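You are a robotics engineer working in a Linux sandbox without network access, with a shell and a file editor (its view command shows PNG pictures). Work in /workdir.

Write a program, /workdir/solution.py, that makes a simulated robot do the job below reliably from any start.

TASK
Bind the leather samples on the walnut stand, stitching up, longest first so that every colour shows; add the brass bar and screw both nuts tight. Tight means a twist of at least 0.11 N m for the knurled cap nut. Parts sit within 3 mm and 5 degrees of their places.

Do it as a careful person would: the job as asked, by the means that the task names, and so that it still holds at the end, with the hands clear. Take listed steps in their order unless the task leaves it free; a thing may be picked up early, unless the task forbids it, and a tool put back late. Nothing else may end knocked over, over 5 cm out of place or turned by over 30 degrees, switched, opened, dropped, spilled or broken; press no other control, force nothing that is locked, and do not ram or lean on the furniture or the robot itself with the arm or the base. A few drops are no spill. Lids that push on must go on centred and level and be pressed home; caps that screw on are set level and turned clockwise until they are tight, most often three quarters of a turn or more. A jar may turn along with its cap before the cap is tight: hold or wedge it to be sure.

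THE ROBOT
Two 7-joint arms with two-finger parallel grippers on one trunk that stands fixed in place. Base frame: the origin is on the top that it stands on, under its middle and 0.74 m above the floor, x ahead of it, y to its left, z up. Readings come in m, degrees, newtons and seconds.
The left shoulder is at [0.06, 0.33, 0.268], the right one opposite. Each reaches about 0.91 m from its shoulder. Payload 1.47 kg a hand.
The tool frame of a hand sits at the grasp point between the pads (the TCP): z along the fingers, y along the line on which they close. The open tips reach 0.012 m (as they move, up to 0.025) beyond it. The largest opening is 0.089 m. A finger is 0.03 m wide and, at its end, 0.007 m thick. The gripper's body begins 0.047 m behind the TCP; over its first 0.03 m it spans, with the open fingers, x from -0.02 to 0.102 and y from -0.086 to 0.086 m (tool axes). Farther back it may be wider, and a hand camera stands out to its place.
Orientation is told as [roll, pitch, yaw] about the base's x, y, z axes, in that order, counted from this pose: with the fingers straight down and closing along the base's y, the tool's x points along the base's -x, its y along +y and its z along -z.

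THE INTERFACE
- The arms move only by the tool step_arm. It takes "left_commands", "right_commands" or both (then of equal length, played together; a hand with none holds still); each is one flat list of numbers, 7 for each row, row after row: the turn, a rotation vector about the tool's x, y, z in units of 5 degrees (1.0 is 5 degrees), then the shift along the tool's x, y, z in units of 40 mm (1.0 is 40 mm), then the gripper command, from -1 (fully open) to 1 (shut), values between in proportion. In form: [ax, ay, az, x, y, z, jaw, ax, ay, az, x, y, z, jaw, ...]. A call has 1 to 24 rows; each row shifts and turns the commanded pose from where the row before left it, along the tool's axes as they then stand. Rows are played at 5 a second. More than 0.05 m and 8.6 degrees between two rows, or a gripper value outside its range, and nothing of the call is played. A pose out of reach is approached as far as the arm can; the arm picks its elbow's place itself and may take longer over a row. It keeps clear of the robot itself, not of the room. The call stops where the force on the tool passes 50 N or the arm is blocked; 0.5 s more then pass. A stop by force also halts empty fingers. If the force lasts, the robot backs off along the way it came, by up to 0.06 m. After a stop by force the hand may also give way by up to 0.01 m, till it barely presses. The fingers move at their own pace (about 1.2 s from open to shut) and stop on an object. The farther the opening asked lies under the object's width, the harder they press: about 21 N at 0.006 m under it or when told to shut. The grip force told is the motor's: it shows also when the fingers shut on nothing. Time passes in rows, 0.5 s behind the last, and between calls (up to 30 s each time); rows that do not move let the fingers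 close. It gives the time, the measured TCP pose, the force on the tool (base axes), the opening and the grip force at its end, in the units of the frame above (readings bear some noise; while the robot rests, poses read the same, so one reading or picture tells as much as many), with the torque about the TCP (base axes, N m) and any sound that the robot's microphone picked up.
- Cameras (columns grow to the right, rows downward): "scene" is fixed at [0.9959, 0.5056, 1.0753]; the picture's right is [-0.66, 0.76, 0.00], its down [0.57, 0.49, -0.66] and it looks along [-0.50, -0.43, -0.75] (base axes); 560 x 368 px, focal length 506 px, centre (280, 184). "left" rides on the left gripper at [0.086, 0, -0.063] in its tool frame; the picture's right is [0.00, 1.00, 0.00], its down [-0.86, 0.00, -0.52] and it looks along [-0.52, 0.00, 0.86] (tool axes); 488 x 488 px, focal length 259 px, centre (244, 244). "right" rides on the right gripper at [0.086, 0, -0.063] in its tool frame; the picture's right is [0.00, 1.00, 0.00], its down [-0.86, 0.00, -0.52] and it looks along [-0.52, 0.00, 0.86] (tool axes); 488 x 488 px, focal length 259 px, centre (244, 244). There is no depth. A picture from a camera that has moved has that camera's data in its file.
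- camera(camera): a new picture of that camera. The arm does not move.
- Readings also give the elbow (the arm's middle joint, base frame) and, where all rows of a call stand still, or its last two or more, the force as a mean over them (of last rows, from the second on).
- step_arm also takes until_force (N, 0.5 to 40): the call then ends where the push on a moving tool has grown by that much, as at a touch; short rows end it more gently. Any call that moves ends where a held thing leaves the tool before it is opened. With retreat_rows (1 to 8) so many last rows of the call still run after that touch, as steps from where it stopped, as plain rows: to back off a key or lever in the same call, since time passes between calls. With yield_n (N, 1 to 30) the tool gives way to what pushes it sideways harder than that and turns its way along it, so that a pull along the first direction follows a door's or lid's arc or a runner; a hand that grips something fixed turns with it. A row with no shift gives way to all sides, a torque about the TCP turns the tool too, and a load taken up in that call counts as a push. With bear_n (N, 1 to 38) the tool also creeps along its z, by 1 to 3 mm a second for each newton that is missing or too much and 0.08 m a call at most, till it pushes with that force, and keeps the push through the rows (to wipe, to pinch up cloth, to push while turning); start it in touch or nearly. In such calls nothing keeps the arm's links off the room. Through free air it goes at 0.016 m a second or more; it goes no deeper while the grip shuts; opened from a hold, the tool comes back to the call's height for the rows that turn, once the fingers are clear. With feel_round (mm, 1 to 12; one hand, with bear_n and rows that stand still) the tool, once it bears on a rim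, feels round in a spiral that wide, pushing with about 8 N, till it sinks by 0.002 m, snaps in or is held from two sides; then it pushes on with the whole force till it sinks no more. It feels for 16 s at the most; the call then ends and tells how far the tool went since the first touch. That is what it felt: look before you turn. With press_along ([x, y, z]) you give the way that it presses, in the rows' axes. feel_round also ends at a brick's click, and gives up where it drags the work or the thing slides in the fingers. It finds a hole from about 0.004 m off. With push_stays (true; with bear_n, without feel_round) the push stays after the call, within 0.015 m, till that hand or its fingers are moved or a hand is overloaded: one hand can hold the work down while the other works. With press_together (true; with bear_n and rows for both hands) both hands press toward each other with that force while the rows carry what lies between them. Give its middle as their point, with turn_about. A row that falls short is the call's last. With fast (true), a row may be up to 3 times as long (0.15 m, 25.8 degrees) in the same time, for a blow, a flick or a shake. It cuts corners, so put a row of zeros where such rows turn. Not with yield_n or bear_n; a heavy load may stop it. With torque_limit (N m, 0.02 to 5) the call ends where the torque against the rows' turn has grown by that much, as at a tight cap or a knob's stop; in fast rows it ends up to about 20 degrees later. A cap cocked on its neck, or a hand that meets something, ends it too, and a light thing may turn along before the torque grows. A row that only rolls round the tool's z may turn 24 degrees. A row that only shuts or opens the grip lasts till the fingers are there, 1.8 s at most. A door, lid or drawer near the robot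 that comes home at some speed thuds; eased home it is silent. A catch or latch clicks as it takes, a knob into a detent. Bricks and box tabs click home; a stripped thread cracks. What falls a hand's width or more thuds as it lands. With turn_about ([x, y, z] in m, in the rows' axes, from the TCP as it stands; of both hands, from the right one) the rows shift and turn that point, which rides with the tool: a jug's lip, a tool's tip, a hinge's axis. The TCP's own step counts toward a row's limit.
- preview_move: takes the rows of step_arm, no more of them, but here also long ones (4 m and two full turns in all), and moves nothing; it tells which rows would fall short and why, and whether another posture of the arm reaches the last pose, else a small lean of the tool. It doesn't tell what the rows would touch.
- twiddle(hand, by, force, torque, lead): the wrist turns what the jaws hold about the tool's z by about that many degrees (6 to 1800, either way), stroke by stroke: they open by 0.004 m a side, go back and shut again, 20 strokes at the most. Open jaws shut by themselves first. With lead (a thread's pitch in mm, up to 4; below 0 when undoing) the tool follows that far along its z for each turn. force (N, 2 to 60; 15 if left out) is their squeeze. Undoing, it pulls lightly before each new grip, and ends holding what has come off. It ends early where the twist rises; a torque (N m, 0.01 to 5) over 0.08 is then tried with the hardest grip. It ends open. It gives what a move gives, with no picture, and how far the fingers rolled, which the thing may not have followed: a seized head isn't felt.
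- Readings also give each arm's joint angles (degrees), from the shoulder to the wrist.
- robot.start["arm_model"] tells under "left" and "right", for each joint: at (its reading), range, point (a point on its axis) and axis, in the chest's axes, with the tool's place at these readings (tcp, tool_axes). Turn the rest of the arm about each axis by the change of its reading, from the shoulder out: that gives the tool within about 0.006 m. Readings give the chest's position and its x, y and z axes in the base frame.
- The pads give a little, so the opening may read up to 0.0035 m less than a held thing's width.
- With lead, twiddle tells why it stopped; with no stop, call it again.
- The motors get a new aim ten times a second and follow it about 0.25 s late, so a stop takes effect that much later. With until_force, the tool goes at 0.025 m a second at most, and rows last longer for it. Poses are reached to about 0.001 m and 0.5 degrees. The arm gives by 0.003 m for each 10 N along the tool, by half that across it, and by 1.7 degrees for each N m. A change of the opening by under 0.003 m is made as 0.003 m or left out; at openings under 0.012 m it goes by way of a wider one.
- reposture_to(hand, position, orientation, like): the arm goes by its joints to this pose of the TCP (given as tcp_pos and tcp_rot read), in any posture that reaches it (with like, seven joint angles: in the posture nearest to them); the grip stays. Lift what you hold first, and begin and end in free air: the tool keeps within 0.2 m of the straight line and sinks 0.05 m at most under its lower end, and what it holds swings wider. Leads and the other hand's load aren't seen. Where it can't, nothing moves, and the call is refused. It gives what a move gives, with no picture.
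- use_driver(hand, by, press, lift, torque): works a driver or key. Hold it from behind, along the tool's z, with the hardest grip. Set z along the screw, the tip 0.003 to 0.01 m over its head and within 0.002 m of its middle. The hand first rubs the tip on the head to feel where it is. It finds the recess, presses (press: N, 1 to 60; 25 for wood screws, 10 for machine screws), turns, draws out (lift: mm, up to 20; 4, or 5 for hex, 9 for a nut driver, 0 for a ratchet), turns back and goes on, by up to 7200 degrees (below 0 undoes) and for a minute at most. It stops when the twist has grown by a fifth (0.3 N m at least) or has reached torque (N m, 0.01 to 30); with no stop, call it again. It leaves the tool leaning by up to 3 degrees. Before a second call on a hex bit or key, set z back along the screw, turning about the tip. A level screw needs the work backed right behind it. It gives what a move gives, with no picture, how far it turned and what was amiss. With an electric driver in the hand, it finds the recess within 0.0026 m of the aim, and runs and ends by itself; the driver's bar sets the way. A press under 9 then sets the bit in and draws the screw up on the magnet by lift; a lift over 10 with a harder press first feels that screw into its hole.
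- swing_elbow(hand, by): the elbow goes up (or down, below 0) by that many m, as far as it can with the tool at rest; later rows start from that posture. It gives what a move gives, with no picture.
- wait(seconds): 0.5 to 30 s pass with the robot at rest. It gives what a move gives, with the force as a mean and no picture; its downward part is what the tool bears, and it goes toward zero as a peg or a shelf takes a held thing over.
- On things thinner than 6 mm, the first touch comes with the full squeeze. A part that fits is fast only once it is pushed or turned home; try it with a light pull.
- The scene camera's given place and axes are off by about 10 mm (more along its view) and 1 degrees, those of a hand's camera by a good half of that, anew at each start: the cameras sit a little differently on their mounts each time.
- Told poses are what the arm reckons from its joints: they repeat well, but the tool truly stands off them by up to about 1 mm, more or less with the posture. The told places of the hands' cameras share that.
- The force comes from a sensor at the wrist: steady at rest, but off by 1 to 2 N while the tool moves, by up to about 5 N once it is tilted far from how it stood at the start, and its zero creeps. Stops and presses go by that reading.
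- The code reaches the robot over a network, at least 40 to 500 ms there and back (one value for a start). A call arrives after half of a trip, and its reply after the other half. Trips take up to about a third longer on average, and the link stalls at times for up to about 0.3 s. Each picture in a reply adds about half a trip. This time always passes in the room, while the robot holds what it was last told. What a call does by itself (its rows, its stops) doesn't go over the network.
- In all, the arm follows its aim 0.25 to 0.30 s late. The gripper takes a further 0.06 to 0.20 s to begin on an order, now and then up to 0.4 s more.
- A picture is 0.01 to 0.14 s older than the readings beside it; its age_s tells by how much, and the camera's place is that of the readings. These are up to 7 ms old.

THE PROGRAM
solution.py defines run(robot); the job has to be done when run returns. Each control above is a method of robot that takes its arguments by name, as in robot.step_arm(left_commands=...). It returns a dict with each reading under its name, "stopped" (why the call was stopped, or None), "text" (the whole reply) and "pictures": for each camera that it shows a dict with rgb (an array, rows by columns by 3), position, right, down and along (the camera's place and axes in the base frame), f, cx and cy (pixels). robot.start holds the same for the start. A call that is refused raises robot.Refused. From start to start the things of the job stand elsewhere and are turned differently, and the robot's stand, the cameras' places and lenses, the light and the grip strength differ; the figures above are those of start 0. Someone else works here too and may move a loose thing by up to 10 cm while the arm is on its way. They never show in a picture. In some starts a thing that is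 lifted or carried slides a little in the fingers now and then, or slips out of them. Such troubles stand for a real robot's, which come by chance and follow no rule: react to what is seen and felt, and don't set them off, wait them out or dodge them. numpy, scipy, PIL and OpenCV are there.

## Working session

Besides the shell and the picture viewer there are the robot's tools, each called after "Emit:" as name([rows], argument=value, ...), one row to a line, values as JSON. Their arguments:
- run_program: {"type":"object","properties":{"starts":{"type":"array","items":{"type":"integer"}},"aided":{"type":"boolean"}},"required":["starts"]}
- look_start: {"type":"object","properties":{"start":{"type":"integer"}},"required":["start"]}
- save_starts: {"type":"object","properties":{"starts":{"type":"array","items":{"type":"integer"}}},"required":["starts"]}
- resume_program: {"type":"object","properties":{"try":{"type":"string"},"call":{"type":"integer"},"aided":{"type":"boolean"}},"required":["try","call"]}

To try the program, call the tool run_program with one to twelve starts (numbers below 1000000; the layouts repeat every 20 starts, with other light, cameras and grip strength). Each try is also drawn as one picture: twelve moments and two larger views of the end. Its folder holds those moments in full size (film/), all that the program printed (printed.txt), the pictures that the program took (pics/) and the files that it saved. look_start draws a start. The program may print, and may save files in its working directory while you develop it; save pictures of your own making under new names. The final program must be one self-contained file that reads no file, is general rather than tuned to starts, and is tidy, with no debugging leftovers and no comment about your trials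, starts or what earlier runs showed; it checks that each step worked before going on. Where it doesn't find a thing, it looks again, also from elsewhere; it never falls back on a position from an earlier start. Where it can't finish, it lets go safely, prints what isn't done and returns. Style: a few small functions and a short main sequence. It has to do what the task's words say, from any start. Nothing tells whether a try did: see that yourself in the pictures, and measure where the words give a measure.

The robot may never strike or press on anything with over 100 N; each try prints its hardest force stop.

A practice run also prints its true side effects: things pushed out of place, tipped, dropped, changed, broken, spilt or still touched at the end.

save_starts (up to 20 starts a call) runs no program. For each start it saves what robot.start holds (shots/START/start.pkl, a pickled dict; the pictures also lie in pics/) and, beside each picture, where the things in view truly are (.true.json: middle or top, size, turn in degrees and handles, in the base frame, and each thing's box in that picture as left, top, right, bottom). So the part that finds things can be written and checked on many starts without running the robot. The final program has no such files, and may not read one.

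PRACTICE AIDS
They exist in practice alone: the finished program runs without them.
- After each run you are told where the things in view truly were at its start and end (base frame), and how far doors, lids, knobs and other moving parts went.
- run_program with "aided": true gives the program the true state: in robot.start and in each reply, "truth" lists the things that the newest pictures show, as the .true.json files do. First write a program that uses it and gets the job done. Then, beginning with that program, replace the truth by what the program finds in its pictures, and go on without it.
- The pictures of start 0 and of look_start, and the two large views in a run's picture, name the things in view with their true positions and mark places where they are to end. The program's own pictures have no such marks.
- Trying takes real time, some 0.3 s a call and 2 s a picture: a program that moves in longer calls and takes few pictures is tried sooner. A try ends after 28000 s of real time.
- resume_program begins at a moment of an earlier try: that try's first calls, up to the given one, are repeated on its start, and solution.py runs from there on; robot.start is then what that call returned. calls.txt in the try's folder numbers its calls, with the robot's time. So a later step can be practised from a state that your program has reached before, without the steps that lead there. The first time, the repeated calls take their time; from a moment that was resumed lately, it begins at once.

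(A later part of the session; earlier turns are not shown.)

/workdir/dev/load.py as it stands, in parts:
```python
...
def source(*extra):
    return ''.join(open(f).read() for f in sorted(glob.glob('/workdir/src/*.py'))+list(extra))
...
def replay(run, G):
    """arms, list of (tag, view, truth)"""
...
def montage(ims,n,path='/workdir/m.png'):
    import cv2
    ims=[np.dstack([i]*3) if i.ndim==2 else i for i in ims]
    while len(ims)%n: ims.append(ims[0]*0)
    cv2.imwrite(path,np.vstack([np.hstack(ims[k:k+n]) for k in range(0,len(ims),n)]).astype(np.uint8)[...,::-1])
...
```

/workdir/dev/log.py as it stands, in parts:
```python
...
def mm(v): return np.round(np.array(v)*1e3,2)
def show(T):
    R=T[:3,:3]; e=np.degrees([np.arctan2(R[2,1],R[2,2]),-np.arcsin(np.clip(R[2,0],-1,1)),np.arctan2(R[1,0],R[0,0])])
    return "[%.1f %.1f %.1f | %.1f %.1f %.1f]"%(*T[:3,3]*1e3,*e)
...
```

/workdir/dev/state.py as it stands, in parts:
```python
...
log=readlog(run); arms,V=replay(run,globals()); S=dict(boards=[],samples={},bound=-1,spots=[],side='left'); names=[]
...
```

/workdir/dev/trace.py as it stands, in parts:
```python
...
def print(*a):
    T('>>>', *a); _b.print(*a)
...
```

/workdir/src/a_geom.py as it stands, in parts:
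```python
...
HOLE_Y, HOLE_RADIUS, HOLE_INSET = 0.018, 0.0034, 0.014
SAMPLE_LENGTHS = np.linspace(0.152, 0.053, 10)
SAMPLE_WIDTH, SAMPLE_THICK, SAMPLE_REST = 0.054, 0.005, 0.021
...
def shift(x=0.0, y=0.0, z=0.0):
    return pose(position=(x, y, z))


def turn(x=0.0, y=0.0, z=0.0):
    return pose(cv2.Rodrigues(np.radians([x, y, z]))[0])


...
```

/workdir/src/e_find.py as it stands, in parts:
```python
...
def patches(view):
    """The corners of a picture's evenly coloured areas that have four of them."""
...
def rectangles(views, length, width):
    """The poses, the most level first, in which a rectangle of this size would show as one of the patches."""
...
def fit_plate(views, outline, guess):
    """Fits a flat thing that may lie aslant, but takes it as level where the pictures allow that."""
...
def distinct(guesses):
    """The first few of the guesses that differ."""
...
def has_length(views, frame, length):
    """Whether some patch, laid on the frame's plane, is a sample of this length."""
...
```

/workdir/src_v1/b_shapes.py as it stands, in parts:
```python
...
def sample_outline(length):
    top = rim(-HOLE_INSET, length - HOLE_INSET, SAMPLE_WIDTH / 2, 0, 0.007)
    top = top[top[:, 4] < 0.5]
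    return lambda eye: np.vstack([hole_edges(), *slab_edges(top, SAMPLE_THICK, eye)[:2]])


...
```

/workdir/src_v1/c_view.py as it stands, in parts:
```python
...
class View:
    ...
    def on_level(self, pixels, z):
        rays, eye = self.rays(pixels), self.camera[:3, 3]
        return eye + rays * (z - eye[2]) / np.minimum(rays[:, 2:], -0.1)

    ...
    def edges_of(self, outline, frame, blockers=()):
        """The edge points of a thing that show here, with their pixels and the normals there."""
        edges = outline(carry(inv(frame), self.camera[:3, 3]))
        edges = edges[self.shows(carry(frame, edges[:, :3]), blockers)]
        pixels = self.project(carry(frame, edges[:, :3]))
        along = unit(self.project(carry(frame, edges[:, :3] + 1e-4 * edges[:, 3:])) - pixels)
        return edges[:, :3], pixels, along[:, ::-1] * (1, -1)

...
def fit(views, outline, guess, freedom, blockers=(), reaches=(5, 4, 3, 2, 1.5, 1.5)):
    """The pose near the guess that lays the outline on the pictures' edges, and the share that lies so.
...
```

```bash
cd /workdir && cat src/b_shapes.py src/c_view.py src/e_find.py src/f_brass.py; cat tr.sh; cat dev/load.py; cat /tmp/t4.py; ls runs | tail -12
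```

```text
# ---------------------------------------------------------------- outlines
# An outline gives, for an eye in the thing's frame, the points and directions of its clear edges.

def line(start, end, spacing=0.003):
    start, end = np.array(start, float), np.array(end, float)
    points = np.linspace(start, end, 2 + int(np.linalg.norm(end - start) / spacing))
    return np.hstack([points, np.tile(unit(end - start), (len(points), 1))])


def arc(centre, radius, first, last, count):
    angles = np.radians(np.linspace(first, last, count))
    cos, sin, zero = np.cos(angles), np.sin(angles), np.zeros(count)
    return np.hstack([centre + radius * np.c_[cos, sin, zero], np.c_[-sin, cos, zero]])


def rim(back, front, half, z, corner):
    """The straight parts of a rectangle with round corners, anticlockwise."""
    return np.vstack([line((back + corner, -half, z), (front - corner, -half, z), 0.004),
                      line((front, corner - half, z), (front, half - corner, z)),
                      line((front - corner, half, z), (back + corner, half, z), 0.004),
                      line((back, half - corner, z), (back, corner - half, z))])


def slab_edges(top, thick, eye):
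    """The upper rim where it stands free, and both rims where the side shows broadly."""
    rays = eye - top[:, :3]
    outward = np.cross(top[:, 3:], (0, 0, 1))
    side = thick * (unit(rays) * outward).sum(1) / np.linalg.norm(rays, axis=1)
    return top[side < 0.001], top[side > 0.012], top[side > 0.012] - (0, 0, thick, 0, 0, 0)


def hole_edges():
    return np.vstack([arc((0, y, 0), HOLE_RADIUS, 0, 340, 18) for y in (-HOLE_Y, HOLE_Y)])


def sample_outline(length):
    top = rim(-HOLE_INSET, length - HOLE_INSET, SAMPLE_WIDTH / 2, 0, 0.007)
    top = top[top[:, 4] < 0.5]
    return lambda eye: np.vstack([hole_edges(), *slab_edges(top, SAMPLE_THICK, eye)[:2]])


def bar_outline(eye):
    free, _, foot = slab_edges(rim(-BAR_WIDTH / 2, BAR_WIDTH / 2, SAMPLE_WIDTH / 2, 0, 0.004), BAR_THICK, eye)
    return np.vstack([hole_edges(), free, foot])


def board_outline(eye):
    return rim(-BOARD_LENGTH / 2, BOARD_LENGTH / 2, BOARD_WIDTH / 2, BOARD_THICK, 0.004)[::2]


def stand_outline(eye):
    free, _, foot = slab_edges(rim(STAND_BACK, STAND_FRONT, STAND_HALF, STAND_TOP, 0.005), 0.015, eye)
    edges = [free, foot]
    for post in np.array([(0, -HOLE_Y, 0), (0, HOLE_Y, 0)]):
        away = (post - eye) * (1, 1, 0)
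        facing = np.degrees(np.arctan2(away[1], away[0]))
        edges.append(arc(post + (0, 0, POST_TOP), 0.002, facing - 30, facing + 30, 5))
        for side in np.cross(unit(away), [(0, 0, 1), (0, 0, -1)]):
            for radius, low, high in ((POST_RADIUS, 0.04, POST_TOP - THREAD_LENGTH - 0.003),
                                      (THREAD_RADIUS, POST_TOP - THREAD_LENGTH + 0.002, POST_TOP - 0.002)):
                edges.append(line(post + radius * side + (0, 0, low), post + radius * side + (0, 0, high)))
    return np.vstack(edges)


def finger_outline(eye):
    tip, edges = finger_reach(FULLY_OPEN), []
    for side in (-1, 1):
        pad = side * (FULLY_OPEN / 2 + 0.00006)
        edges += [line((0.0162, pad + side * 0.0067, tip - 0.004), (0.0162, pad + side * 0.0067, tip - 0.011), 0.0015),
                  line((0.0149, pad + side * 0.003, tip - 0.0017), (0.0149, pad + side * 0.0055, tip - 0.0017), 0.001),
                  line((-0.009, pad, tip - 0.00185), (0.009, pad, tip - 0.00185)),
                  line((-0.0143, pad, tip - 0.007), (-0.0143, pad, tip - 0.036))]
    return np.vstack(edges)


# ---------------------------------------------------------------- pictures

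class View:
    """A picture of a hand camera, with the pose that the hand had."""

    def __init__(self, picture, arm):
        axes = np.column_stack([picture["right"], picture["down"], picture["along"]])
        self.tool = pose(Rotation.from_matrix(axes).as_matrix() @ CAMERA[:3, :3].T, arm.tool[:3, 3])
        self.image = cv2.GaussianBlur(picture["rgb"].astype(np.float32), (0, 0), 0.6)
        self.plain = cv2.morphologyEx(self.image, cv2.MORPH_OPEN, cv2.getStructuringElement(cv2.MORPH_ELLIPSE, (5, 5)))
        self.focal, self.centre = picture["f"], np.array([picture["cx"], picture["cy"]]) - 0.5
        self.arm = arm
        self.blockers = hand_boxes(self.tool, arm.opening)[1:]

    @property
    def camera(self):
        return self.tool @ self.arm.mount

    def project(self, points):
        local = carry(inv(self.camera), points)
        return self.centre + self.focal * local[..., :2] / np.maximum(local[..., 2:], 1e-3)

    def rays(self, pixels):
        return np.c_[(pixels - self.centre) / self.focal, np.ones(len(pixels))] @ self.camera[:3, :3].T

    def on_level(self, pixels, z):
        rays, eye = self.rays(pixels), self.camera[:3, 3]
        return eye + rays * (z - eye[2]) / np.minimum(rays[:, 2:], -0.1)

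    def shows(self, points, blockers=()):
        pixels, eye = self.project(points), self.camera[:3, 3]
        seen = (abs(pixels - self.centre) < self.centre - 6).all(-1)
        for box in self.blockers:
            seen &= ~box.hides(eye, points, 0.0015)
        for box in blockers:
            seen &= ~box.hides(eye, points, 0.0008)
        return seen

    def colours(self, pixels):
        return cv2.remap(self.plain, pixels.astype(np.float32), None, cv2.INTER_LINEAR, borderMode=cv2.BORDER_REPLICATE)

    def edges_of(self, outline, frame, blockers=()):
        """The edge points of a thing that show here, with their pixels and the normals there."""
        edges = outline(carry(inv(frame), self.camera[:3, 3]))
        edges = edges[self.shows(carry(frame, edges[:, :3]), blockers)]
        pixels = self.project(carry(frame, edges[:, :3]))
        along = unit(self.project(carry(frame, edges[:, :3] + 1e-4 * edges[:, 3:])) - pixels)
        return edges[:, :3], pixels, along[:, ::-1] * (1, -1)

    def slopes(self, pixels, normals, reach):
        """How fast the colour changes along each normal, in steps of half a pixel."""
        steps = np.arange(-reach - 1, reach + 1.01, 0.5)
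        across = pixels[:, None] + normals[:, None] * steps[:, None]
        along = normals[:, None, ::-1] * (1, -1)
        profile = sum(self.colours(across + k * along) for k in (-1, 0, 1)) / 3
        return steps[1:-1], np.linalg.norm(profile[:, 2:] - profile[:, :-2], axis=2)


def edge_equations(view, outline, frame, reach, blockers):
    """For each edge point: how it moves with the pose, where the edge truly is, and how clearly."""
    points, pixels, normals = view.edges_of(outline, frame, blockers)
    if not len(points):
        return np.zeros((0, 8))
    steps, slopes = view.slopes(pixels, normals, reach)
    peak = 1 + (slopes * np.exp(-0.4 * (steps / reach) ** 2))[:, 1:-1].argmax(1)
    before, at, after = (slopes[np.arange(len(peak)), peak + k] for k in (-1, 0, 1))
    offset = steps[peak] + np.clip(0.25 * (before - after) / np.minimum(before - 2 * at + after, -1e-6), -0.5, 0.5)
    clarity = np.clip((at - 3) / 12, 0, 1) * (at >= np.maximum(before, after))
    moved = np.stack([view.project(carry(frame, points + 1e-5 * axis)) - pixels for axis in np.eye(3)], 2)
    by_shift = (moved * normals[:, :, None]).sum(1) / 1e-5
    return np.c_[np.radians(np.cross(points, by_shift)), by_shift, offset, clarity]


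def fit(views, outline, guess, freedom, blockers=(), reaches=(5, 4, 3, 2, 1.5, 1.5)):
    """The pose near the guess that lays the outline on the pictures' edges, and the share that lies so.

    freedom tells how far the guess may be off: three turns and three shifts in the thing's axes."""
    frame, stiffness = guess, 1 / np.maximum(freedom, 1e-7) ** 2
    for reach in reaches:
        table = np.vstack([edge_equations(view, outline, frame, reach, blockers) for view in views])
        if len(table) < 12:
            return guess, 0.0
        rates, offsets, clarity = table[:, :6], table[:, 6], table[:, 7]
        so_far, step = np.r_[turn_between(guess, frame), (inv(guess) @ frame)[:3, 3]], np.zeros(6)
        for _ in range(6):
            weighted = rates.T * (clarity / (1 + ((offsets - rates @ step) / (0.25 * reach)) ** 2))
            step = np.linalg.solve(weighted @ rates + np.diag(stiffness), weighted @ offsets - stiffness * so_far)
        frame = frame @ shift(*step[3:]) @ turn(*step[:3])
    return frame, np.mean((abs(offsets - rates @ step) < 0.8) & (clarity > 0.15))


def search(views, outline, guess, spans, step, blockers=()):
    """The best of a grid of shifts along the thing's axes, as a start for fit."""
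    shifts = np.array(list(itertools.product(*[step * np.arange(-round(span / step), round(span / step) + 1) for span in spans])))
    score = np.zeros(len(shifts))
    for view in views:
        points, _, normals = view.edges_of(outline, guess, blockers)
        if len(points):
            pixels = view.project(carry(guess, points + shifts[:, None]))
            change = np.linalg.norm(view.colours(pixels + 1.5 * normals) - view.colours(pixels - 1.5 * normals), axis=2)
            score += np.sqrt(change).sum(1)
    return guess @ shift(*shifts[score.argmax()])


def best(results):
    return max(results, key=lambda result: result[1], default=(None, 0.0))


def refit(views, outline, frame, freedom, blockers=()):
    """Like fit, for a thing that may have shifted by some millimetres."""
    shifted = search(views, outline, frame, np.multiply(freedom[3:], 1.6), 0.001, blockers)
    (far, support), near = (fit(views, outline, guess, freedom, blockers) for guess in (shifted, frame))
    return best([near, (far, support - 0.05)])


# ---------------------------------------------------------------- finding things

@functools.lru_cache(16)
def patches(view):
    """The corners of a picture's evenly coloured areas that have four of them."""
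    shades = cv2.GaussianBlur(np.log(view.plain + 12), (0, 0), 0.7)
    slope = np.linalg.norm(np.gradient(2 * shades - 1.4 * shades.mean(2, keepdims=True), axis=(0, 1)), axis=(0, 3))
    found = []
    for limit in (0.02, 0.035, 0.06):
        _, seeds = cv2.connectedComponents((slope < limit).astype(np.uint8), connectivity=4)
        grown = cv2.watershed(view.plain.astype(np.uint8), seeds.copy())
        for label in 1 + np.flatnonzero(np.bincount(seeds.ravel())[1:] > 400):
            hull = cv2.convexHull(cv2.findNonZero((grown == label).astype(np.uint8))).astype(np.float32)
            corners = cv2.approxPolyN(hull, 4).reshape(4, 2) if len(hull) > 4 else None
            if corners is not None and cv2.contourArea(hull) > 0.9 * cv2.contourArea(corners):
                found.append(corners.astype(float))
    return found


def rectangles(views, length, width):
    """The poses, the most level first, in which a rectangle of this size would show as one of the patches."""
    model, found = np.array([(1, 1, 0), (1, -1, 0), (-1, -1, 0), (-1, 1, 0)]) * (length / 2, width / 2, 0), []
    for view in views:
        for corners, first in itertools.product(patches(view), (0, 1)):
            seen = (np.roll(corners, first, 0) - view.centre) / view.focal
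            _, turns, places, errors = cv2.solvePnPGeneric(model, seen, np.eye(3), None, flags=cv2.SOLVEPNP_IPPE)
            for turned, place, error in zip(turns, places, np.ravel(errors) * view.focal):
                middle = view.camera @ pose(cv2.Rodrigues(turned)[0], place.ravel())
                if error < 2 and tilt(middle) < 45 and -0.01 < middle[2, 3] < POST_TOP:
                    found += [(tilt(middle) + 8 * error, middle @ turn(z=yaw)) for yaw in (0, 180)]
    return [middle for _, middle in sorted(found, key=lambda item: item[0])]


def fit_plate(views, outline, guess):
    """Fits a flat thing that may lie aslant, but takes it as level where the pictures allow that."""
    frame, support = fit(views, outline, guess, (6, 6, 4, 0.005, 0.005, 0.005))
    if tilt(frame) < 8:
        level = fit(views, outline, levelled(frame), (0, 0, 3, 0.005, 0.005, 0.005))
        return best([level, (frame, support - 0.08)])
    return frame, support


def distinct(guesses):
    """The first few of the guesses that differ."""
    kept = []
    for guess in guesses:
        if all(distance(guess, other) > 0.006 or abs(guess - other).max() > 0.1 for other in kept):
            kept.append(guess)
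    return kept[:24]


def find_stand(views):
    guesses = [shift(*middle[:2, 3]) @ turn(z=heading(middle)) @ shift(-(STAND_FRONT + STAND_BACK) / 2)
               for middle in rectangles(views, STAND_FRONT - STAND_BACK, 2 * STAND_HALF)]
    return best(fit(views, stand_outline, guess, (0, 0, 3, 0.005, 0.005, 0.003)) for guess in distinct(guesses))


def follow_stand(views, outline, stand):
    """Finds the stand again, where it was or anywhere round that place."""
    freedom = (0, 0, 3, 0.005, 0.005, 0)
    found = refit(views, outline, stand, freedom)
    if found[1] > 0.5:
        return found
    guesses = [search(views, outline, stand @ turn(z=yaw), (0.11, 0.11, 0), 0.003) for yaw in range(-28, 29, 4)]
    return best([found] + [fit(views, outline, guess, freedom) for guess in guesses])


def has_length(views, frame, length):
    """Whether some patch, laid on the frame's plane, is a sample of this length."""
    wanted = np.array([(-HOLE_INSET, -SAMPLE_WIDTH / 2), (length - HOLE_INSET, SAMPLE_WIDTH / 2)])
    for view in views:
        eye = carry(inv(frame), view.camera[:3, 3])
        for corners in patches(view):
            rays = view.rays(corners) @ frame[:3, :3]
            points = np.sort((eye - rays * eye[2] / rays[:, 2:])[:, :2], axis=0)
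            if abs(points.reshape(2, 2, 2).mean(1) - wanted).max() < 0.004:
                return True
    return False


def find_sample(views, length, taken):
    """The sample of this length, wherever it lies, leaving aside the frames that are taken."""
    def free(frame):
        return all(distance(frame, other) > 0.015 for other in taken)

    guesses = [middle @ shift(HOLE_INSET - length / 2) for middle in rectangles(views, length, SAMPLE_WIDTH)]
    results = [fit_plate(views, sample_outline(length), guess) for guess in distinct(filter(free, guesses))]
    return best(result for result in results if free(result[0]) and has_length(views, result[0], length))


def swings(view, frame, length, inset):
    """How the colour swings at the pitch of the stitches, on lines about this far inside the free end and the sides."""
    end, side, found = length - HOLE_INSET, SAMPLE_WIDTH / 2 - inset, []
    for seam in [line((end - inset, -0.019, 0), (end - inset, 0.019, 0), 0.0004)] + [
            line((0.013, y, 0), (end - 0.008, y, 0), 0.0004) for y in (-side, side)]:
        points = carry(frame, seam[:, :3] + np.cross(seam[:, 3:], (0, 0, 1)) * np.linspace(-0.001, 0.001, 5)[:, None, None])
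        shades = np.log(cv2.remap(view.image, view.project(points).astype(np.float32), None, cv2.INTER_LINEAR) + 15)
        weights = np.sqrt(np.hanning(len(seam))) * view.shows(points[2])
        wave = weights * np.exp(2j * np.pi * (seam[:, :3] * seam[:, 3:]).sum(1) / STITCH_PITCH)
        found.append((wave - weights * wave.sum() / (weights.sum() + 1e-9)) @ shades / np.sqrt(weights.sum() + 1))
    return np.array(found)


def stitching(view, frame, length):
    """How many times more the colour swings along the seams than on the plain leather beside them."""
    seams, *plain = (swings(view, frame, length, inset) for inset in (SEAM_INSET, 0.0075, 0.01, 0.0125, 0.015, 0.0175))
    plain = np.reshape(plain, (-1, 3))
    grain = (plain.conj().T @ plain).real
    weights = inv(grain + (0.02 * np.trace(grain) + 1e-9) * np.eye(3))
    seams, plain = ((swing.conj() * (swing @ weights)).real.sum(-1) for swing in (seams, plain))
    return np.sqrt(seams.max(1).mean() / (plain.mean() + 1e-9))


def find_board(views, middles):
    """The board under these samples."""
    yaw = np.median([heading(middle) % 180 - 180 * (heading(middle) % 180 > 90) for middle in middles])
    guess = shift(*np.mean(middles, 0)[:2, 3]) @ turn(z=yaw)
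    guess = search(views, board_outline, guess, (0.04, 0.06, 0), 0.002)
    return fit(views, board_outline, guess, (0, 0, 1, 0.005, 0.005, 0))


def fit_mount(arm, views, freedom, span=0.0):
    """Places the hand's camera by the open fingers, which show in each of its pictures."""
    own = [copy.copy(view) for view in views]
    for view in own:
        view.tool, view.blockers = np.eye(4), []
    guess = search(own, finger_outline, np.eye(4), (span,) * 3, 0.0012)
    arm.mount = inv(fit(own, finger_outline, guess, (*freedom, 0.01, 0.01, 0.01))[0]) @ arm.mount


def level_mount(arm, views, stand, blockers):
    """Turns the hand's camera until the stand is level in its pictures."""
    stand = search(views, stand_outline, stand, (0.006, 0.006, 0), 0.001, blockers)
    for _ in range(2):
        leaning, _ = fit(views, stand_outline, stand, (2, 2, 3, 0.005, 0.005, 0.005), blockers)
        arm.mount = turn(*-views[0].tool[:3, :3].T @ lean(leaning)) @ arm.mount
        fit_mount(arm, views, (0, 0, 0.6))
    return fit(views, stand_outline, stand, (0, 0, 3, 0.005, 0.005, 0.005), blockers)


# ---------------------------------------------------------------- finding brass

COMPASS = arc((0, 0, 0), 1, 0, 352.5, 48)[:, :2]
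NUT_POINTS = np.vstack([arc((0, 0, z - NUT_HEIGHT / 2), radius, 0, 345, 24)[:, :3] for radius, z in
                        ((NUT_RADIUS, 0), (NUT_RADIUS, 0.01), (0.0073, 0.0119), (0.0033, 0.0134), (0, NUT_HEIGHT))])
NUT_TURNS = np.array([turn(z=yaw) @ turn(y=tip) for tip in range(0, 181, 15) for yaw in range(0, 360, 10) if tip % 180 or not yaw])


def brass_blobs(view):
    """The convex outlines of a picture's brass-coloured areas."""
    red, green, blue = view.image.transpose(2, 0, 1) + 4
    mask = (blue / np.percentile(blue / green, 85) < 0.56 * green) & (red > 0.95 * green) & (red < 2 * green)
    mask = cv2.morphologyEx(mask.astype(np.uint8), cv2.MORPH_OPEN, np.ones((3, 3)))
    contours, _ = cv2.findContours(mask, cv2.RETR_EXTERNAL, cv2.CHAIN_APPROX_NONE)
    return [cv2.convexHull(contour)[:, 0].astype(float) for contour in contours if len(contour) > 20]


def box_round(view, blob, z):
    """An upright box round the thing that shows as this blob and has its middle at this height."""
    middle, size, angle = cv2.minAreaRect(view.on_level(blob, z)[:, :2].astype(np.float32))
    (width, length), angle = sorted(size), angle + 90 * (size[0] < size[1])
    return Box(shift(*middle, z) @ turn(z=angle), (-length / 2, length / 2), (-width / 2, width / 2), (-0.009, 0.009))


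def boxes_near(view, point, within):
    """The boxes round the blobs that lie near the point, the nearest first."""
    boxes = [box_round(view, blob, point[2]) for blob in brass_blobs(view)]
    boxes = [box for box in boxes if distance(box.frame, shift(*point)) < within and box.half[1] > 0.003]
    return sorted(boxes, key=lambda box: distance(box.frame, shift(*point)))


def brass_spots(views, ground, known):
    """Boxes round whatever is of brass, lies on the ground and is not one of the known things."""
    found, spots = [], []
    for view in views:
        eye = view.camera[:3, 3]
        for blob in brass_blobs(view):
            ray = view.on_level(np.tile((blob.min(0) + blob.max(0)) / 2, (101, 1)), np.linspace(0.1, 0, 101)[:, None])
            landed = np.any([box.hides(eye, ray, 0) | box.hides(eye, ray - (0, 0, 0.007), 0) for box in ground], 0)
            point = ray[landed.argmax()]
            if landed.any() and not any(box.hides(eye, point, 0.003) for box in known):
                cut_off = abs(blob - view.centre).max() > view.centre[0] - 2
                found.append((cut_off - unit(eye - point)[2], box_round(view, blob, point[2])))
    for _, box in sorted(found, key=lambda item: item[0]):
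        if box.half[1] > 0.004 and box.half[0] < 0.04 and not any(headroom([box], [spot]) > 0 for spot in spots):
            spots.append(box)
    return spots


def nut_silhouettes(view, middle, turns):
    """For each turn of a nut near the middle: how well it matches the picture, and at which pixel."""
    shades = np.log(view.image + 6)
    shades = np.dstack([shades[..., 1] - shades[..., 2], shades[..., :2].mean(2)])
    centre = view.project(middle)
    reach = ((view.project(middle + NUT_POINTS @ turns[:, :3, :3].transpose(0, 2, 1)) - centre) @ COMPASS.T).max(1)
    radii = reach[:, None] / np.maximum(COMPASS @ COMPASS.T, 1e-6)
    normals, edge = COMPASS[radii.argmin(2)][:, None], (radii.min(2)[..., None] * COMPASS)[:, None]
    chosen = np.tile(np.r_[centre, 0], (len(turns), 1))
    for shifts, sizes in ((range(-4, 5), [0]), ((-0.4, 0, 0.4), (-0.5, 0, 0.7))):
        tries = chosen[:, None] + list(itertools.product(shifts, shifts, sizes))
        pixels = [edge + tries[:, :, None, :2] + (tries[:, :, None, 2:] + side) * normals for side in (-1, 1)]
        inner, outer = (cv2.remap(shades, side.reshape(len(turns), -1, 2).astype(np.float32), None, cv2.INTER_LINEAR) for side in pixels)
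        yellower, brighter = np.moveaxis((inner - outer).reshape(len(turns), -1, len(COMPASS), 2), 3, 0)
        yellower = np.maximum(yellower, 0)
        scores = np.sqrt(yellower * (abs(brighter) + yellower)).clip(0, 0.9).mean(2)
        chosen = tries[np.arange(len(turns)), scores.argmax(1)]
    return scores.max(1), chosen[:, :2]


def bore_evidence(view, frame, offset):
    """Above zero where a dark bore shows in an even face, below where that should show but does not."""
    facing = unit(frame[:3, 3] - view.camera[:3, 3]) @ frame[:3, 2]
    if facing < 0.3:
        return 0.0
    rings = np.array([arc((0, 0, -NUT_HEIGHT / 2), radius, 0, 345, 24)[:, :3] for radius in (0.002, 0.0042, 0.0065)])
    bore, *face = np.log(view.colours(view.project(carry(frame, rings)) + offset)[..., :2].sum(2) + 12)
    return facing ** 2 * np.clip(np.percentile(face[0] - bore, 25) - np.mean(abs(face - np.median(face))), -0.1, 0.1)


def fit_nut(views, point, turns=NUT_TURNS):
    """The pose of the nut whose middle is near the point, and how clearly it shows."""
    scores, rays = 0.01 * np.isin(np.round(turns[:, 2, 2], 2), (-1, 0, 1)), []
    for view in views:
        for box in boxes_near(view, point, 0.02)[:1]:
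            middle = box.frame[:3, 3]
            matches, pixels = nut_silhouettes(view, middle, turns)
            bores = [bore_evidence(view, shift(*middle) @ turned, pixel - view.project(middle)) for turned, pixel in zip(turns, pixels)]
            scores = scores + (matches + bores) / len(views)
            rays.append((view.camera[:3, 3], unit(view.rays(pixels))))
    k = scores.argmax()
    weights = [1e-6 * np.eye(3) + np.diag((0, 0, 0.01))] + [np.eye(3) - np.outer(ray[k], ray[k]) for _, ray in rays]
    places = [point] + [eye for eye, _ in rays]
    middle = np.linalg.solve(sum(weights), sum(weight @ place for weight, place in zip(weights, places)))
    return shift(*middle) @ turns[k] @ shift(z=-NUT_HEIGHT / 2), scores[k]


def fit_bar(views, point):
    """The poses in which a bar near the point fits the pictures, each with its support."""
    tips = [(0, 0), (0, 15), (0, -15), (15, 0), (-15, 0), (30, 0), (-30, 0), (0, 30), (0, -30), (0, 90), (0, -90)]
    guesses = [box.frame @ turn(z=90) @ turn(x=roll) @ turn(y=pitch) @ shift(z=BAR_THICK / 2)
               for view in views for box in boxes_near(view, point, 0.025) if box.half[0] > 0.018 for roll, pitch in tips]
    guesses = [search(views, bar_outline, guess, (0.003, 0.003, 0.003), 0.0015) for guess in guesses]
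    return [fit_plate(views, bar_outline, guess) for guess in distinct(guesses)]


#!/bin/bash
# tr.sh run pattern [before] [max]
grep -B${3:-6} -m${4:-3} -E "$2" /workdir/runs/$1/trace.txt | sed -E 's/ +/ /g; s/ cpu ?[0-9]+//; s/stopped in row [0-9]+ \((left|right) hand\): //; s/-0\.0 /0 /g; s/ 0\.0 / 0 /g' | cut -c1-${W:-210}
import pickle, sys, glob
sys.path.insert(0,'/workdir')
def source(*extra):
    return ''.join(open(f).read() for f in sorted(glob.glob('/workdir/src/*.py'))+list(extra))
def readlog(run): return pickle.load(open(f'/workdir/runs/{run}/log.pkl','rb'))
import numpy as np
class FakeRobot:
    def __init__(s,start): s.start=start
def replay(run, G):
    """arms, list of (tag, view, truth)"""
    log=readlog(run); robot=FakeRobot(log[0][2]); arms={s:G['Arm'](robot,s) for s in ('left','right')}; out=[]
    for i,(n,kw,rep) in enumerate(log):
        if n=='note':
            if kw['tag']=='mount': out[-1][1].arm.mount=rep[0]
            continue
        if 'left_tcp_pos' in rep and n!='preview_move':
            for a in arms.values(): a.read(rep)
        if n=='camera' and kw['camera']!='scene':
            side=kw['camera']; v=G['View'](rep['pictures'][side],arms[side]); v.index=i
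            tag=log[i+1][1]['tag'] if i+1<len(log) and log[i+1][0]=='note' else None
            v.rgb=rep['pictures'][side]['rgb']
            out.append((tag,v,rep.get('truth')))
    return arms,out
def montage(ims,n,path='/workdir/m.png'):
    import cv2
    ims=[np.dstack([i]*3) if i.ndim==2 else i for i in ims]
    while len(ims)%n: ims.append(ims[0]*0)
    cv2.imwrite(path,np.vstack([np.hstack(ims[k:k+n]) for k in range(0,len(ims),n)]).astype(np.uint8)[...,::-1])
RUNS=['016_start0','016_start8','016_start9','016_start14','017_start20','017_start28','017_start34','017_start39']
import sys,re,time; sys.path.insert(0,'/workdir')
from dev.load import *
exec(source('/workdir/dev/log.py'))
for run in sys.argv[1:]:
    arms,V=replay(run,globals()); views=[v for _,v,_ in V[:6]]
    arms['left'].mount=[x for x in readlog(run) if x[0]=='note'][10][2][0] if 0 else arms['left'].mount
    montage([v.rgb for v in views],3)
    for k,length in enumerate(SAMPLE_LENGTHS[:4]):
        guesses=[m@shift(HOLE_INSET-length/2) for m in rectangles(views,length,SAMPLE_WIDTH)]
        res=[fit_plate(views,sample_outline(length),g) for g in distinct(guesses)]
        res=sorted(res,key=lambda r:-r[1])[:4]
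        print(run,k+1,len(guesses),*['%s %.2f %s;'%(show(f),s,has_length(views,f,length)) for f,s in res])
021_start12
021_start14
021_start15
021_start16
021_start17
021_start19
021_start3
021_start8
021_start9
022_start14
023_start14
024_start14
```

```bash
cd /workdir && ls runs | tr '\n' ' '; cat dev/log.py dev/trace.py; cat > /tmp/t5.py <<'EOF'
import sys,re,time; sys.path.insert(0,'/workdir')
from dev.load import *
exec(source('/workdir/dev/log.py'))
run=sys.argv[1]
arms,V=replay(run,globals()); views=[v for _,v,_ in V[:6]]
tr=V[0][2]
print([ (t['name'] if isinstance(t,dict) else t) for t in tr][:40] if not isinstance(tr,dict) else list(tr)[:40])
print(tr[3] if not isinstance(tr,dict) else None)
EOF
python /tmp/t5.py 021_start0; cat dev/state.py
```

```text
002_start1 003_start0 003_start2 004_start1 005_start8 006_start13 006_start4 006_start9 007_start0 007_start2 008_start13 008_start2 009_start2 010_start2 011_start2 012_start2 013_start2 014_start2 015_start14 015_start9 016_start0 016_start14 016_start8 016_start9 017_start20 017_start28 017_start34 017_start39 018_start4 019_start0 019_start1 019_start13 019_start14 019_start19 019_start2 019_start3 019_start5 019_start6 019_start7 019_start8 019_start9 020_start13 021_start0 021_start10 021_start11 021_start12 021_start14 021_start15 021_start16 021_start17 021_start19 021_start3 021_start8 021_start9 022_start14 023_start14 024_start14 import pickle, time
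class Logger:
    def __init__(s,robot): s._r=robot; s.start=robot.start; s.Refused=robot.Refused; s.log=[('start',{},robot.start)]
    def __getattr__(s,name):
        def call(**kw):
            rep=getattr(s._r,name)(**kw); s.log.append((name,kw,rep)); 
            if 'truth' in rep and rep['truth']: s.truth=rep['truth']
            return rep
        return call
    def note(s,tag,*data): s.log.append(('note',{'tag':tag},data))
    def save(s): pickle.dump(s.log,open('log.pkl','wb'))
def mm(v): return np.round(np.array(v)*1e3,2)
def show(T):
    R=T[:3,:3]; e=np.degrees([np.arctan2(R[2,1],R[2,2]),-np.arcsin(np.clip(R[2,0],-1,1)),np.arctan2(R[1,0],R[0,0])])
    return "[%.1f %.1f %.1f | %.1f %.1f %.1f]"%(*T[:3,3]*1e3,*e)
def true_things(rep):
    T={}
    for t in rep['truth']: T.setdefault(t['name'],[]).append(t)
    return T


# ================================================================ dev tracing
import time as _time, traceback as _tb, builtins as _b
_out = open('trace.txt', 'w')
_state = {'robot': None, 'bench': None}
def T(*a):
    r = _state['robot']
    t = next((x[2]['time'] for x in reversed(r.log) if x[0] != 'note' and 'time' in x[2]), 0) if r else 0
    n = sum(x[0] != 'note' for x in r.log) - 1 if r else 0
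    _b.print(f"[{t:6.1f} #{n} cpu{_time.process_time():5.0f}]", *a, file=_out, flush=True)
def print(*a):
    T('>>>', *a); _b.print(*a)
def _desc(x):
    if isinstance(x, np.bool_): return str(x)
    if isinstance(x, np.ndarray) and x.shape == (4, 4): return show(x)
    if isinstance(x, Part): return x.name + (' @' + show(x.frame) if x.frame is not None else '')
    if isinstance(x, (float, np.floating)): return f'{x:.3f}'
    if isinstance(x, np.ndarray): return str(np.round(x, 3))
    if isinstance(x, tuple): return '(' + ', '.join(_desc(y) for y in x) + ')'
    if isinstance(x, list) and x and isinstance(x[0], tuple) and len(x[0]) == 2: return 'best ' + _desc(best(x))
    if isinstance(x, list): return f'[{len(x)}]'
    if isinstance(x, Arm): return x.side
    if isinstance(x, (Bench, View)) or callable(x): return '.'
    if isinstance(x, Box): return 'box ' + show(x.frame) + str(mm(x.half))
    return str(x)[:60]
def _wrap(owner, name, before=True, after=True, args=True):
    f = owner[name] if isinstance(owner, dict) else getattr(owner, name)
    def g(*a, **k):
        if before: T(name, *([_desc(x) for x in a] if args else []))
        r = f(*a, **k)
        if after: T('  ' + name, '->', _desc(r), *[_desc(x) for x in a if isinstance(x, Part)])
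        return r
    if isinstance(owner, dict): owner[name] = g
    else: setattr(owner, name, g)
G = globals()
for _n in ('bind', 'fasten', 'thread', 'start_nut', 'tighten', 'let_go', 'put_down'): _wrap(G, _n, after=False)
for _n in ('locate', 'pick_up', 'hover', 'shows_in_place', 'stitching', 'refit', 'fit_nut', 'fit_bar', 'level_mount', 'find_stand', 'follow_stand', 'find_board', 'resists', 'finds_on_post', 'touch_post'): _wrap(G, _n, before=False)
for _n in ('survey', 'look_round'): _wrap(Bench, _n)
_wrap(Bench, 'park', after=False)
_fr = Arm.feel_round
def _f2(s, m):
    a = s.tool; _fr(s, m); T('    feel_round', show(a), '->', show(s.tool), _state['robot'].log[-1][2]['stopped'])
Arm.feel_round = _f2
_choose = Bench.choose
def _c(s, plans, opening):
    r = _choose(s, plans, opening); T('  choose', len(plans), '->', s.arm.side, *([f'{r[0]:.2f}'] + [show(x) for x in r[1]] if r else ['NONE'])); return r
Bench.choose = _c
_cf = Arm.can_follow
def _cf2(s, path):
    r = _cf(s, path)
    if not r: T('    preview', _state['robot'].log[-1][2]['text'].split('(')[-1][:110], show(path[-1]))
    return r
Arm.can_follow = _cf2
_move = Arm.move
def _m(s, *goals, **k):
    r = _move(s, *goals, **k)
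    if not r: T('    stopped', s.side, str(s.stopped)[:70], show(s.tool), 'goal', show(goals[-1]), 'twist', s.twist)
    return r
Arm.move = _m
_use = Arm.use
def _u(s, skill, **k):
    r = _use(s, skill, **k)
    if skill != 'reposture_to' or r['stopped']: T('    use', skill, k if skill != 'reposture_to' else '', '->', r['stopped'], r.get('fingers rolled'), show(s.tool), mm(s.opening))
    return r
Arm.use = _u
_fp = Bench.find_parts
def _f(s, views):
    _fp(s, views)
    for p in s.samples: 
        if p not in s.bound: T('   ', _desc(p))
    for b in s.spots: T('    spot', _desc(b))
Bench.find_parts = _f
_look = Arm.look
def _l(s):
    v = _look(s); T('    picture', sum(x[0] == 'camera' for x in _state['robot'].log), s.side, show(v.tool)); _state['robot'].note('mount', s.mount); return v
Arm.look = _l
_init = Bench.__init__
def _i(s, robot): _init(s, robot); _state['bench'] = s
Bench.__init__ = _i
_run = run
_persist = persist
def persist(bench, step, *a):
    if sum(x[0] != 'note' for x in _state['robot'].log) > G.get('LIMIT', 1100): raise Trouble('dev limit')
    return _persist(bench, step, *a)
_survey = Bench.survey
def _s(s):
    if sum(x[0] != 'note' for x in _state['robot'].log) > G.get('LIMIT', 1100): raise Trouble('dev limit')
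    _survey(s)
Bench.survey = _s
def run(robot):
    _state['robot'] = r = Logger(robot)
    try: (G.get('experiment') or _run)(r)
    except Exception: T(_tb.format_exc()); _b.print(_tb.format_exc()[-600:])
    finally: T('end'); r.save()
['walnut sample stand', 'black leather sample', 'red leather sample', 'blue leather sample', 'brown leather sample', 'green leather sample', 'orange leather sample', 'grey leather sample', 'yellow leather sample', 'pink leather sample', 'cream leather sample', 'brass binding bar', 'knurled cap nut', 'knurled cap nut', 'sample board', 'sample board']
{'name': 'blue leather sample', 'centre': [0.235, -0.229, 0.019], 'size': [0.054, 0.13, 0.005], 'yaw': 86.0, 'tilt': 0, 'foot_top_z': [0.016, 0.021]}
"""python dev/state.py RUN CALL -> writes dev/st.py holding the bench state as of that call (from the trace)"""
import sys,re; sys.path.insert(0,'/workdir')
from dev.load import *
exec(source('/workdir/dev/log.py'))
run,call=sys.argv[1],int(sys.argv[2])
def P(txt):
    n=[float(x) for x in re.search(r'\[(-?[\d.]+) (-?[\d.]+) (-?[\d.]+) \| (-?[\d.]+) (-?[\d.]+) (-?[\d.]+)\]',txt).groups()]
    return pose(Rotation.from_euler('xyz',n[3:],degrees=True).as_matrix(),np.array(n[:3])/1e3)
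log=readlog(run); arms,V=replay(run,globals()); S=dict(boards=[],samples={},bound=-1,spots=[],side='left'); names=[]
for l in open(f'/workdir/runs/{run}/trace.txt'):
    m=re.search(r'#(\d+)',l)
    if not m or int(m.group(1))>call: continue
    if 'level_mount ->' in l: S['stand']=P(l)
    if 'find_board ->' in l: S['boards'].append(P(l))
    m=re.search(r'\]     sample (\d+) @',l)
    if m and int(m.group(1)) not in S['samples']: S['samples'][int(m.group(1))]=P(l)
    m=re.search(r'\] (bind|fasten) \. ([^@\n]*)',l)
    if m and m.group(2).strip() not in names: names.append(m.group(2).strip())
    m=re.search(r'picture \d+ (left|right)',l)
    if m: S['side']=m.group(1)
S['bound']=len(names)-1; S['mounts']={s:a.mount for s,a in arms.items()}; S['model']=log[0][2]['arm_model']
calls=[x for x in log if x[0]!='note']; S['jaw']={s:-1.0 for s in arms}; S['reads']={}
for n,kw,r in calls[:call+1]:
    for s in arms:
        if n=='step_arm' and s+'_commands' in kw: S['jaw'][s]=kw[s+'_commands'][-1]
    if 'left_tcp_pos' in r and n!='preview_move': S['reads']={k:v for k,v in r.items() if k not in('pictures','truth','text','arm_model')}
open('/workdir/dev/st.py','w').write('\nSTATE = '+repr(pickle.dumps(S))+'''
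def restore(robot):
    S = pickle.loads(STATE); robot.start = dict(S['reads'], arm_model=S['model']); robot.log[0] = ('start', {}, robot.start)
    b = Bench(robot); b.stand = S['stand']; b.boards = S['boards']; b.bound = b.parts[:S['bound']]
    for a in b.arms: a.mount = S['mounts'][a.side]; a.jaw = S['jaw'][a.side]
    b.arm = b.arms[S['side'] == 'right']
    for k, s in enumerate(b.samples):
        s.frame = S['samples'][k + 1]; middle = shift(*s.box().frame[:2, 3]) @ turn(z=heading(s.frame))
        b.pedestals.append(Box(middle, (0.008 - s.length / 2, s.length / 2 - 0.008), (-0.012, 0.012), (0, SAMPLE_REST - SAMPLE_THICK)))
        if s in b.bound: s.frame = None
    return b
def truly(robot, word):
    return [(mm(t['centre']).tolist(), t['yaw'], t['tilt']) for t in robot.truth if word in t['name']]
''')
print(S['bound'],S['side'],S['jaw'])
```

```bash
cd /workdir && cat > /tmp/t5.py <<'EOF'
import sys,re,time; sys.path.insert(0,'/workdir')
from dev.load import *
exec(source('/workdir/dev/log.py'))
run=sys.argv[1]
arms,V=replay(run,globals()); views=[v for _,v,_ in V[:6]]
tr={t['name']:t for _,_,T in V[:6] for t in T}
t=tr['red leather sample']; print(t)
c=np.array(t['centre'])
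for k,v in enumerate(views):
    for corners in patches(v):
        p=v.on_level(corners,0.021)
        if np.linalg.norm(p.mean(0)[:2]-c[:2])<0.04:
            print(k,mm(p.mean(0)),mm(np.linalg.norm(p-np.roll(p,1,0),axis=1)))
L=SAMPLE_LENGTHS[1]
for m in rectangles(views,L,SAMPLE_WIDTH):
    if np.linalg.norm(m[:2,3]-c[:2])<0.04: print(show(m))
for yaw in (0,180):
    g=shift(*c[:2],0.021)@turn(z=t['yaw']+90+yaw)@shift(HOLE_INSET-L/2)
    f,s=fit_plate(views,sample_outline(L),g); print(show(f),s,has_length(views,f,L))
EOF
python /tmp/t5.py 021_start0
```

```text
{'name': 'red leather sample', 'centre': [0.253, -0.066, 0.019], 'size': [0.054, 0.141, 0.005], 'yaw': 86.0, 'tilt': 0, 'foot_top_z': [0.016, 0.021]}
0 [252.63 -65.17  21.  ] [139.94  54.48 139.81  54.34]
0 [252.37 -65.21  21.  ] [141.14  54.25 139.96  54.83]
0 [257.15 -33.6   21.  ] [124.27  10.77 126.79  10.85]
0 [252.46 -65.72  21.  ] [139.55  53.49 139.64  53.57]
1 [251.2  -66.88  21.  ] [141.25  55.36 132.52  53.59]
1 [252.75 -66.79  21.  ] [139.68  53.46 140.25  53.79]
1 [252.72 -66.84  21.  ] [139.71  53.77 140.12  54.77]
2 [251.05 -47.61  21.  ] [138.91   9.04 134.04  26.07]
2 [250.55 -47.64  21.  ] [137.09   8.01 134.63  25.82]
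2 [252.96 -47.53  21.  ] [139.49   5.03 140.79  25.83]
3 [291.11 -54.7   21.  ] [51.4   7.61 49.96 15.25]
4 [261.69 -63.08  21.  ] [124.71  48.13 106.35  47.77]
4 [264.01 -66.29  21.  ] [125.77  53.07 112.25  55.28]
4 [263.97 -66.06  21.  ] [126.04  52.98 112.25  56.33]
5 [252.7  -66.98  21.  ] [131.64  56.2  143.55  53.25]
5 [252.96 -66.88  21.  ] [140.74  55.38 138.88  53.09]
5 [253.36 -66.8   21.  ] [138.9   54.89 139.15  53.13]
[252.1 -66.9 17.7 | -0.5 0.8 -5.0]
[252.1 -66.9 17.7 | 0.5 -0.8 175.0]
[252.4 -69.1 17.8 | -0.3 1.4 -5.5]
[252.4 -69.1 17.8 | 0.3 -1.4 174.5]
[252.3 -69.0 18.0 | -1.2 0.9 -5.3]
[252.3 -69.0 18.0 | 1.2 -0.9 174.7]
[252.1 -65.6 19.6 | -2.1 -1.0 -4.6]
[252.1 -65.6 19.6 | 2.1 1.0 175.4]
[252.6 -66.0 18.0 | 2.4 -1.3 -4.7]
[252.6 -66.0 18.0 | -2.4 1.3 175.3]
[252.4 -65.6 19.6 | -2.4 0.8 -5.1]
[252.4 -65.6 19.6 | 2.4 -0.8 174.9]
[253.6 -66.0 17.0 | 4.5 3.5 -3.5]
[253.6 -66.0 17.0 | -4.5 -3.5 176.5]
[250.7 -75.0 10.0 | -3.7 7.2 -10.2]
[250.7 -75.0 10.0 | 3.7 -7.2 169.8]
[309.2 -68.8 20.3 | 10.0 0.1 175.5] 0.49271137026239065 True
[196.6 -61.0 20.6 | -5.5 -0.1 -4.4] 0.5755891238670695 True
```

```bash
cd /workdir && cat >> /tmp/t5.py <<'EOF'
print()
guesses=[m@shift(HOLE_INSET-L/2) for m in rectangles(views,L,SAMPLE_WIDTH)]
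for g in distinct(guesses):
    f,s=fit_plate(views,sample_outline(L),g); print(show(g),show(f),'%.2f'%s,has_length(views,f,L))
g=shift(*c[:2],0.021)@turn(z=t['yaw']-90)@shift(HOLE_INSET-L/2)
f,s=fit(views,sample_outline(L),g,(0,0,3,.005,.005,.005)); print(show(f),s)
ims=[]
for v in (views[0],views[1],views[5]):
    im=cv2.resize(v.rgb,None,fx=4,fy=4,interpolation=cv2.INTER_CUBIC).copy()
    pts,px,n=v.edges_of(sample_outline(L),g)
    for p in px: cv2.circle(im,tuple(((p+.5)*4).round().astype(int).tolist()),1,(0,255,255),-1)
    cx,cy=((px.mean(0))*4).astype(int)
    im=np.pad(im,((300,300),(300,300),(0,0)))
    ims.append(im[cy:cy+600,cx+50:cx+550])
montage(ims,3)
EOF
python /tmp/t5.py 021_start0 | tail -26; grep -m14 -E "sample [0-9]+ @|refit|level_mount" runs/021_start0/trace.txt | cut -c1-150
```

```text
[195.8 -62.0 18.5 | -0.5 0.8 -5.0] [196.5 -60.9 20.5 | -5.6 -0.2 -4.4] 0.61 True
[308.4 -71.8 17.0 | 0.5 -0.8 175.0] [309.2 -68.9 20.3 | 9.9 0.1 175.4] 0.49 True
[200.8 227.5 36.4 | -2.2 -0.1 0.4] [191.6 241.3 19.2 | -0.0 -0.0 0.6] 0.79 True
[313.8 228.4 36.6 | 2.2 0.1 -179.6] [314.2 228.7 35.0 | 0.0 0.0 -179.4] 0.22 True
[312.9 235.0 27.6 | 1.0 -3.5 -177.0] [315.7 242.6 19.1 | -0.0 0.0 -179.4] 0.50 False
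[264.7 77.2 34.6 | 0.1 -7.9 6.7] [263.2 80.1 36.1 | -4.3 -7.6 6.4] 0.11 True
[375.9 90.2 50.1 | -0.1 7.9 -173.3] [376.5 90.2 47.2 | 0.0 0.0 -176.5] 0.19 False
[195.6 -65.0 17.1 | -3.7 7.2 -10.2] [196.6 -60.9 20.6 | -5.7 -0.1 -4.4] 0.60 True
[305.9 -84.9 2.8 | 3.7 -7.2 169.8] [310.3 -82.3 5.1 | 9.7 -9.3 167.4] 0.25 True
[173.9 -230.6 -2.1 | -10.2 -9.1 -1.8] [177.1 -229.0 5.4 | -8.8 -7.0 -1.8] 0.62 True
[285.4 -234.1 15.7 | 10.2 9.1 178.2] [285.5 -232.8 18.2 | 8.0 3.2 176.6] 0.40 False
[202.1 237.9 40.9 | -11.4 6.5 1.7] [191.5 241.3 19.1 | -0.0 -0.0 0.6] 0.80 True
[314.4 241.3 28.1 | 11.4 -6.5 -178.3] [315.1 243.0 25.0 | 12.0 0.4 -179.6] 0.50 False
[208.0 244.5 1.2 | 10.0 -11.6 -1.6] [207.6 242.1 13.5 | 9.9 -1.0 0.2] 0.50 False
[318.6 241.3 24.0 | -10.0 11.6 178.4] [326.7 242.7 19.0 | 0.0 0.0 -179.5] 0.47 False
[176.4 -229.9 -0.6 | -13.3 7.7 -5.6] [179.1 -227.9 9.3 | -7.8 -4.5 -2.7] 0.65 False
[287.8 -240.8 -15.9 | 13.3 -7.7 174.4] [288.1 -242.6 -14.5 | 11.8 -10.6 172.9] 0.37 True
[207.5 237.1 50.6 | -16.1 19.2 1.9] [204.3 237.4 43.7 | -13.9 17.0 5.5] 0.39 True
[314.1 240.7 13.4 | 16.1 -19.2 -178.1] [315.5 243.0 22.6 | 8.1 -0.2 -179.3] 0.48 False
[174.1 175.6 -17.6 | 11.9 -12.5 -4.9] [174.0 175.9 -14.1 | 10.8 -16.4 -9.1] 0.22 True
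[284.0 166.1 6.8 | -11.9 12.5 175.1] [288.5 164.5 9.0 | -7.3 6.7 176.9] 0.18 False
[179.9 159.8 -0.8 | 4.9 -18.8 -0.7] [192.2 159.0 19.8 | -0.0 -0.0 0.6] 0.74 False
[286.9 158.5 35.5 | -4.9 18.8 179.3] [290.9 159.1 33.2 | 2.9 9.7 179.9] 0.33 False
[256.4 66.7 17.0 | 18.1 9.5 2.3] [256.4 68.1 17.5 | 18.7 5.5 2.9] 0.06 True
[196.5 -61.2 21.5 | -0.0 -0.0 -4.5] 0.5558912386706949
[  56.2 #41 cpu    3]   level_mount -> ([228.1 54.7 -0.7 | -0.0 -0.0 3.3], 0.747)
[  90.2 #60 cpu    4]   level_mount -> ([228.3 54.2 0.5 | -0.0 -0.0 3.5], 0.804)
[  90.2 #60 cpu   21]     sample 1 @[191.5 241.3 19.1 | 0.0 -0.0 0.6]
[  90.2 #60 cpu   21]     sample 2 @[177.1 -229.0 5.4 | -8.8 -7.0 -1.8]
[  90.2 #60 cpu   21]     sample 3 @[184.0 -224.6 21.7 | -0.0 -0.0 -4.4]
[  90.2 #60 cpu   21]     sample 4 @[192.2 159.0 19.8 | -0.0 -0.0 0.6]
[  90.2 #60 cpu   21]     sample 5 @[190.0 -143.0 21.2 | -0.0 -0.0 -4.5]
[  90.2 #60 cpu   21]     sample 6 @[359.4 -156.8 21.2 | -0.0 -0.0 -4.8]
[  90.2 #60 cpu   21]     sample 7 @[372.5 160.5 20.1 | -0.0 -0.0 0.6]
[  90.2 #60 cpu   21]     sample 8 @[372.7 -240.0 21.7 | -0.0 -0.0 -4.6]
[  90.2 #60 cpu   21]     sample 9 @[395.9 -77.4 20.8 | 0.0 -0.0 -4.6]
[  90.2 #60 cpu   21]     sample 10 @[401.7 242.9 20.1 | 0.0 -0.0 0.7]
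[  90.2 #60 cpu   21] bind . sample 1 @[191.5 241.3 19.1 | 0.0 -0.0 0.6]
[  90.2 #60 cpu   21]   locate -> None sample 1 @[191.5 241.3 21.0 | 0.0 -0.0 0.6]
```

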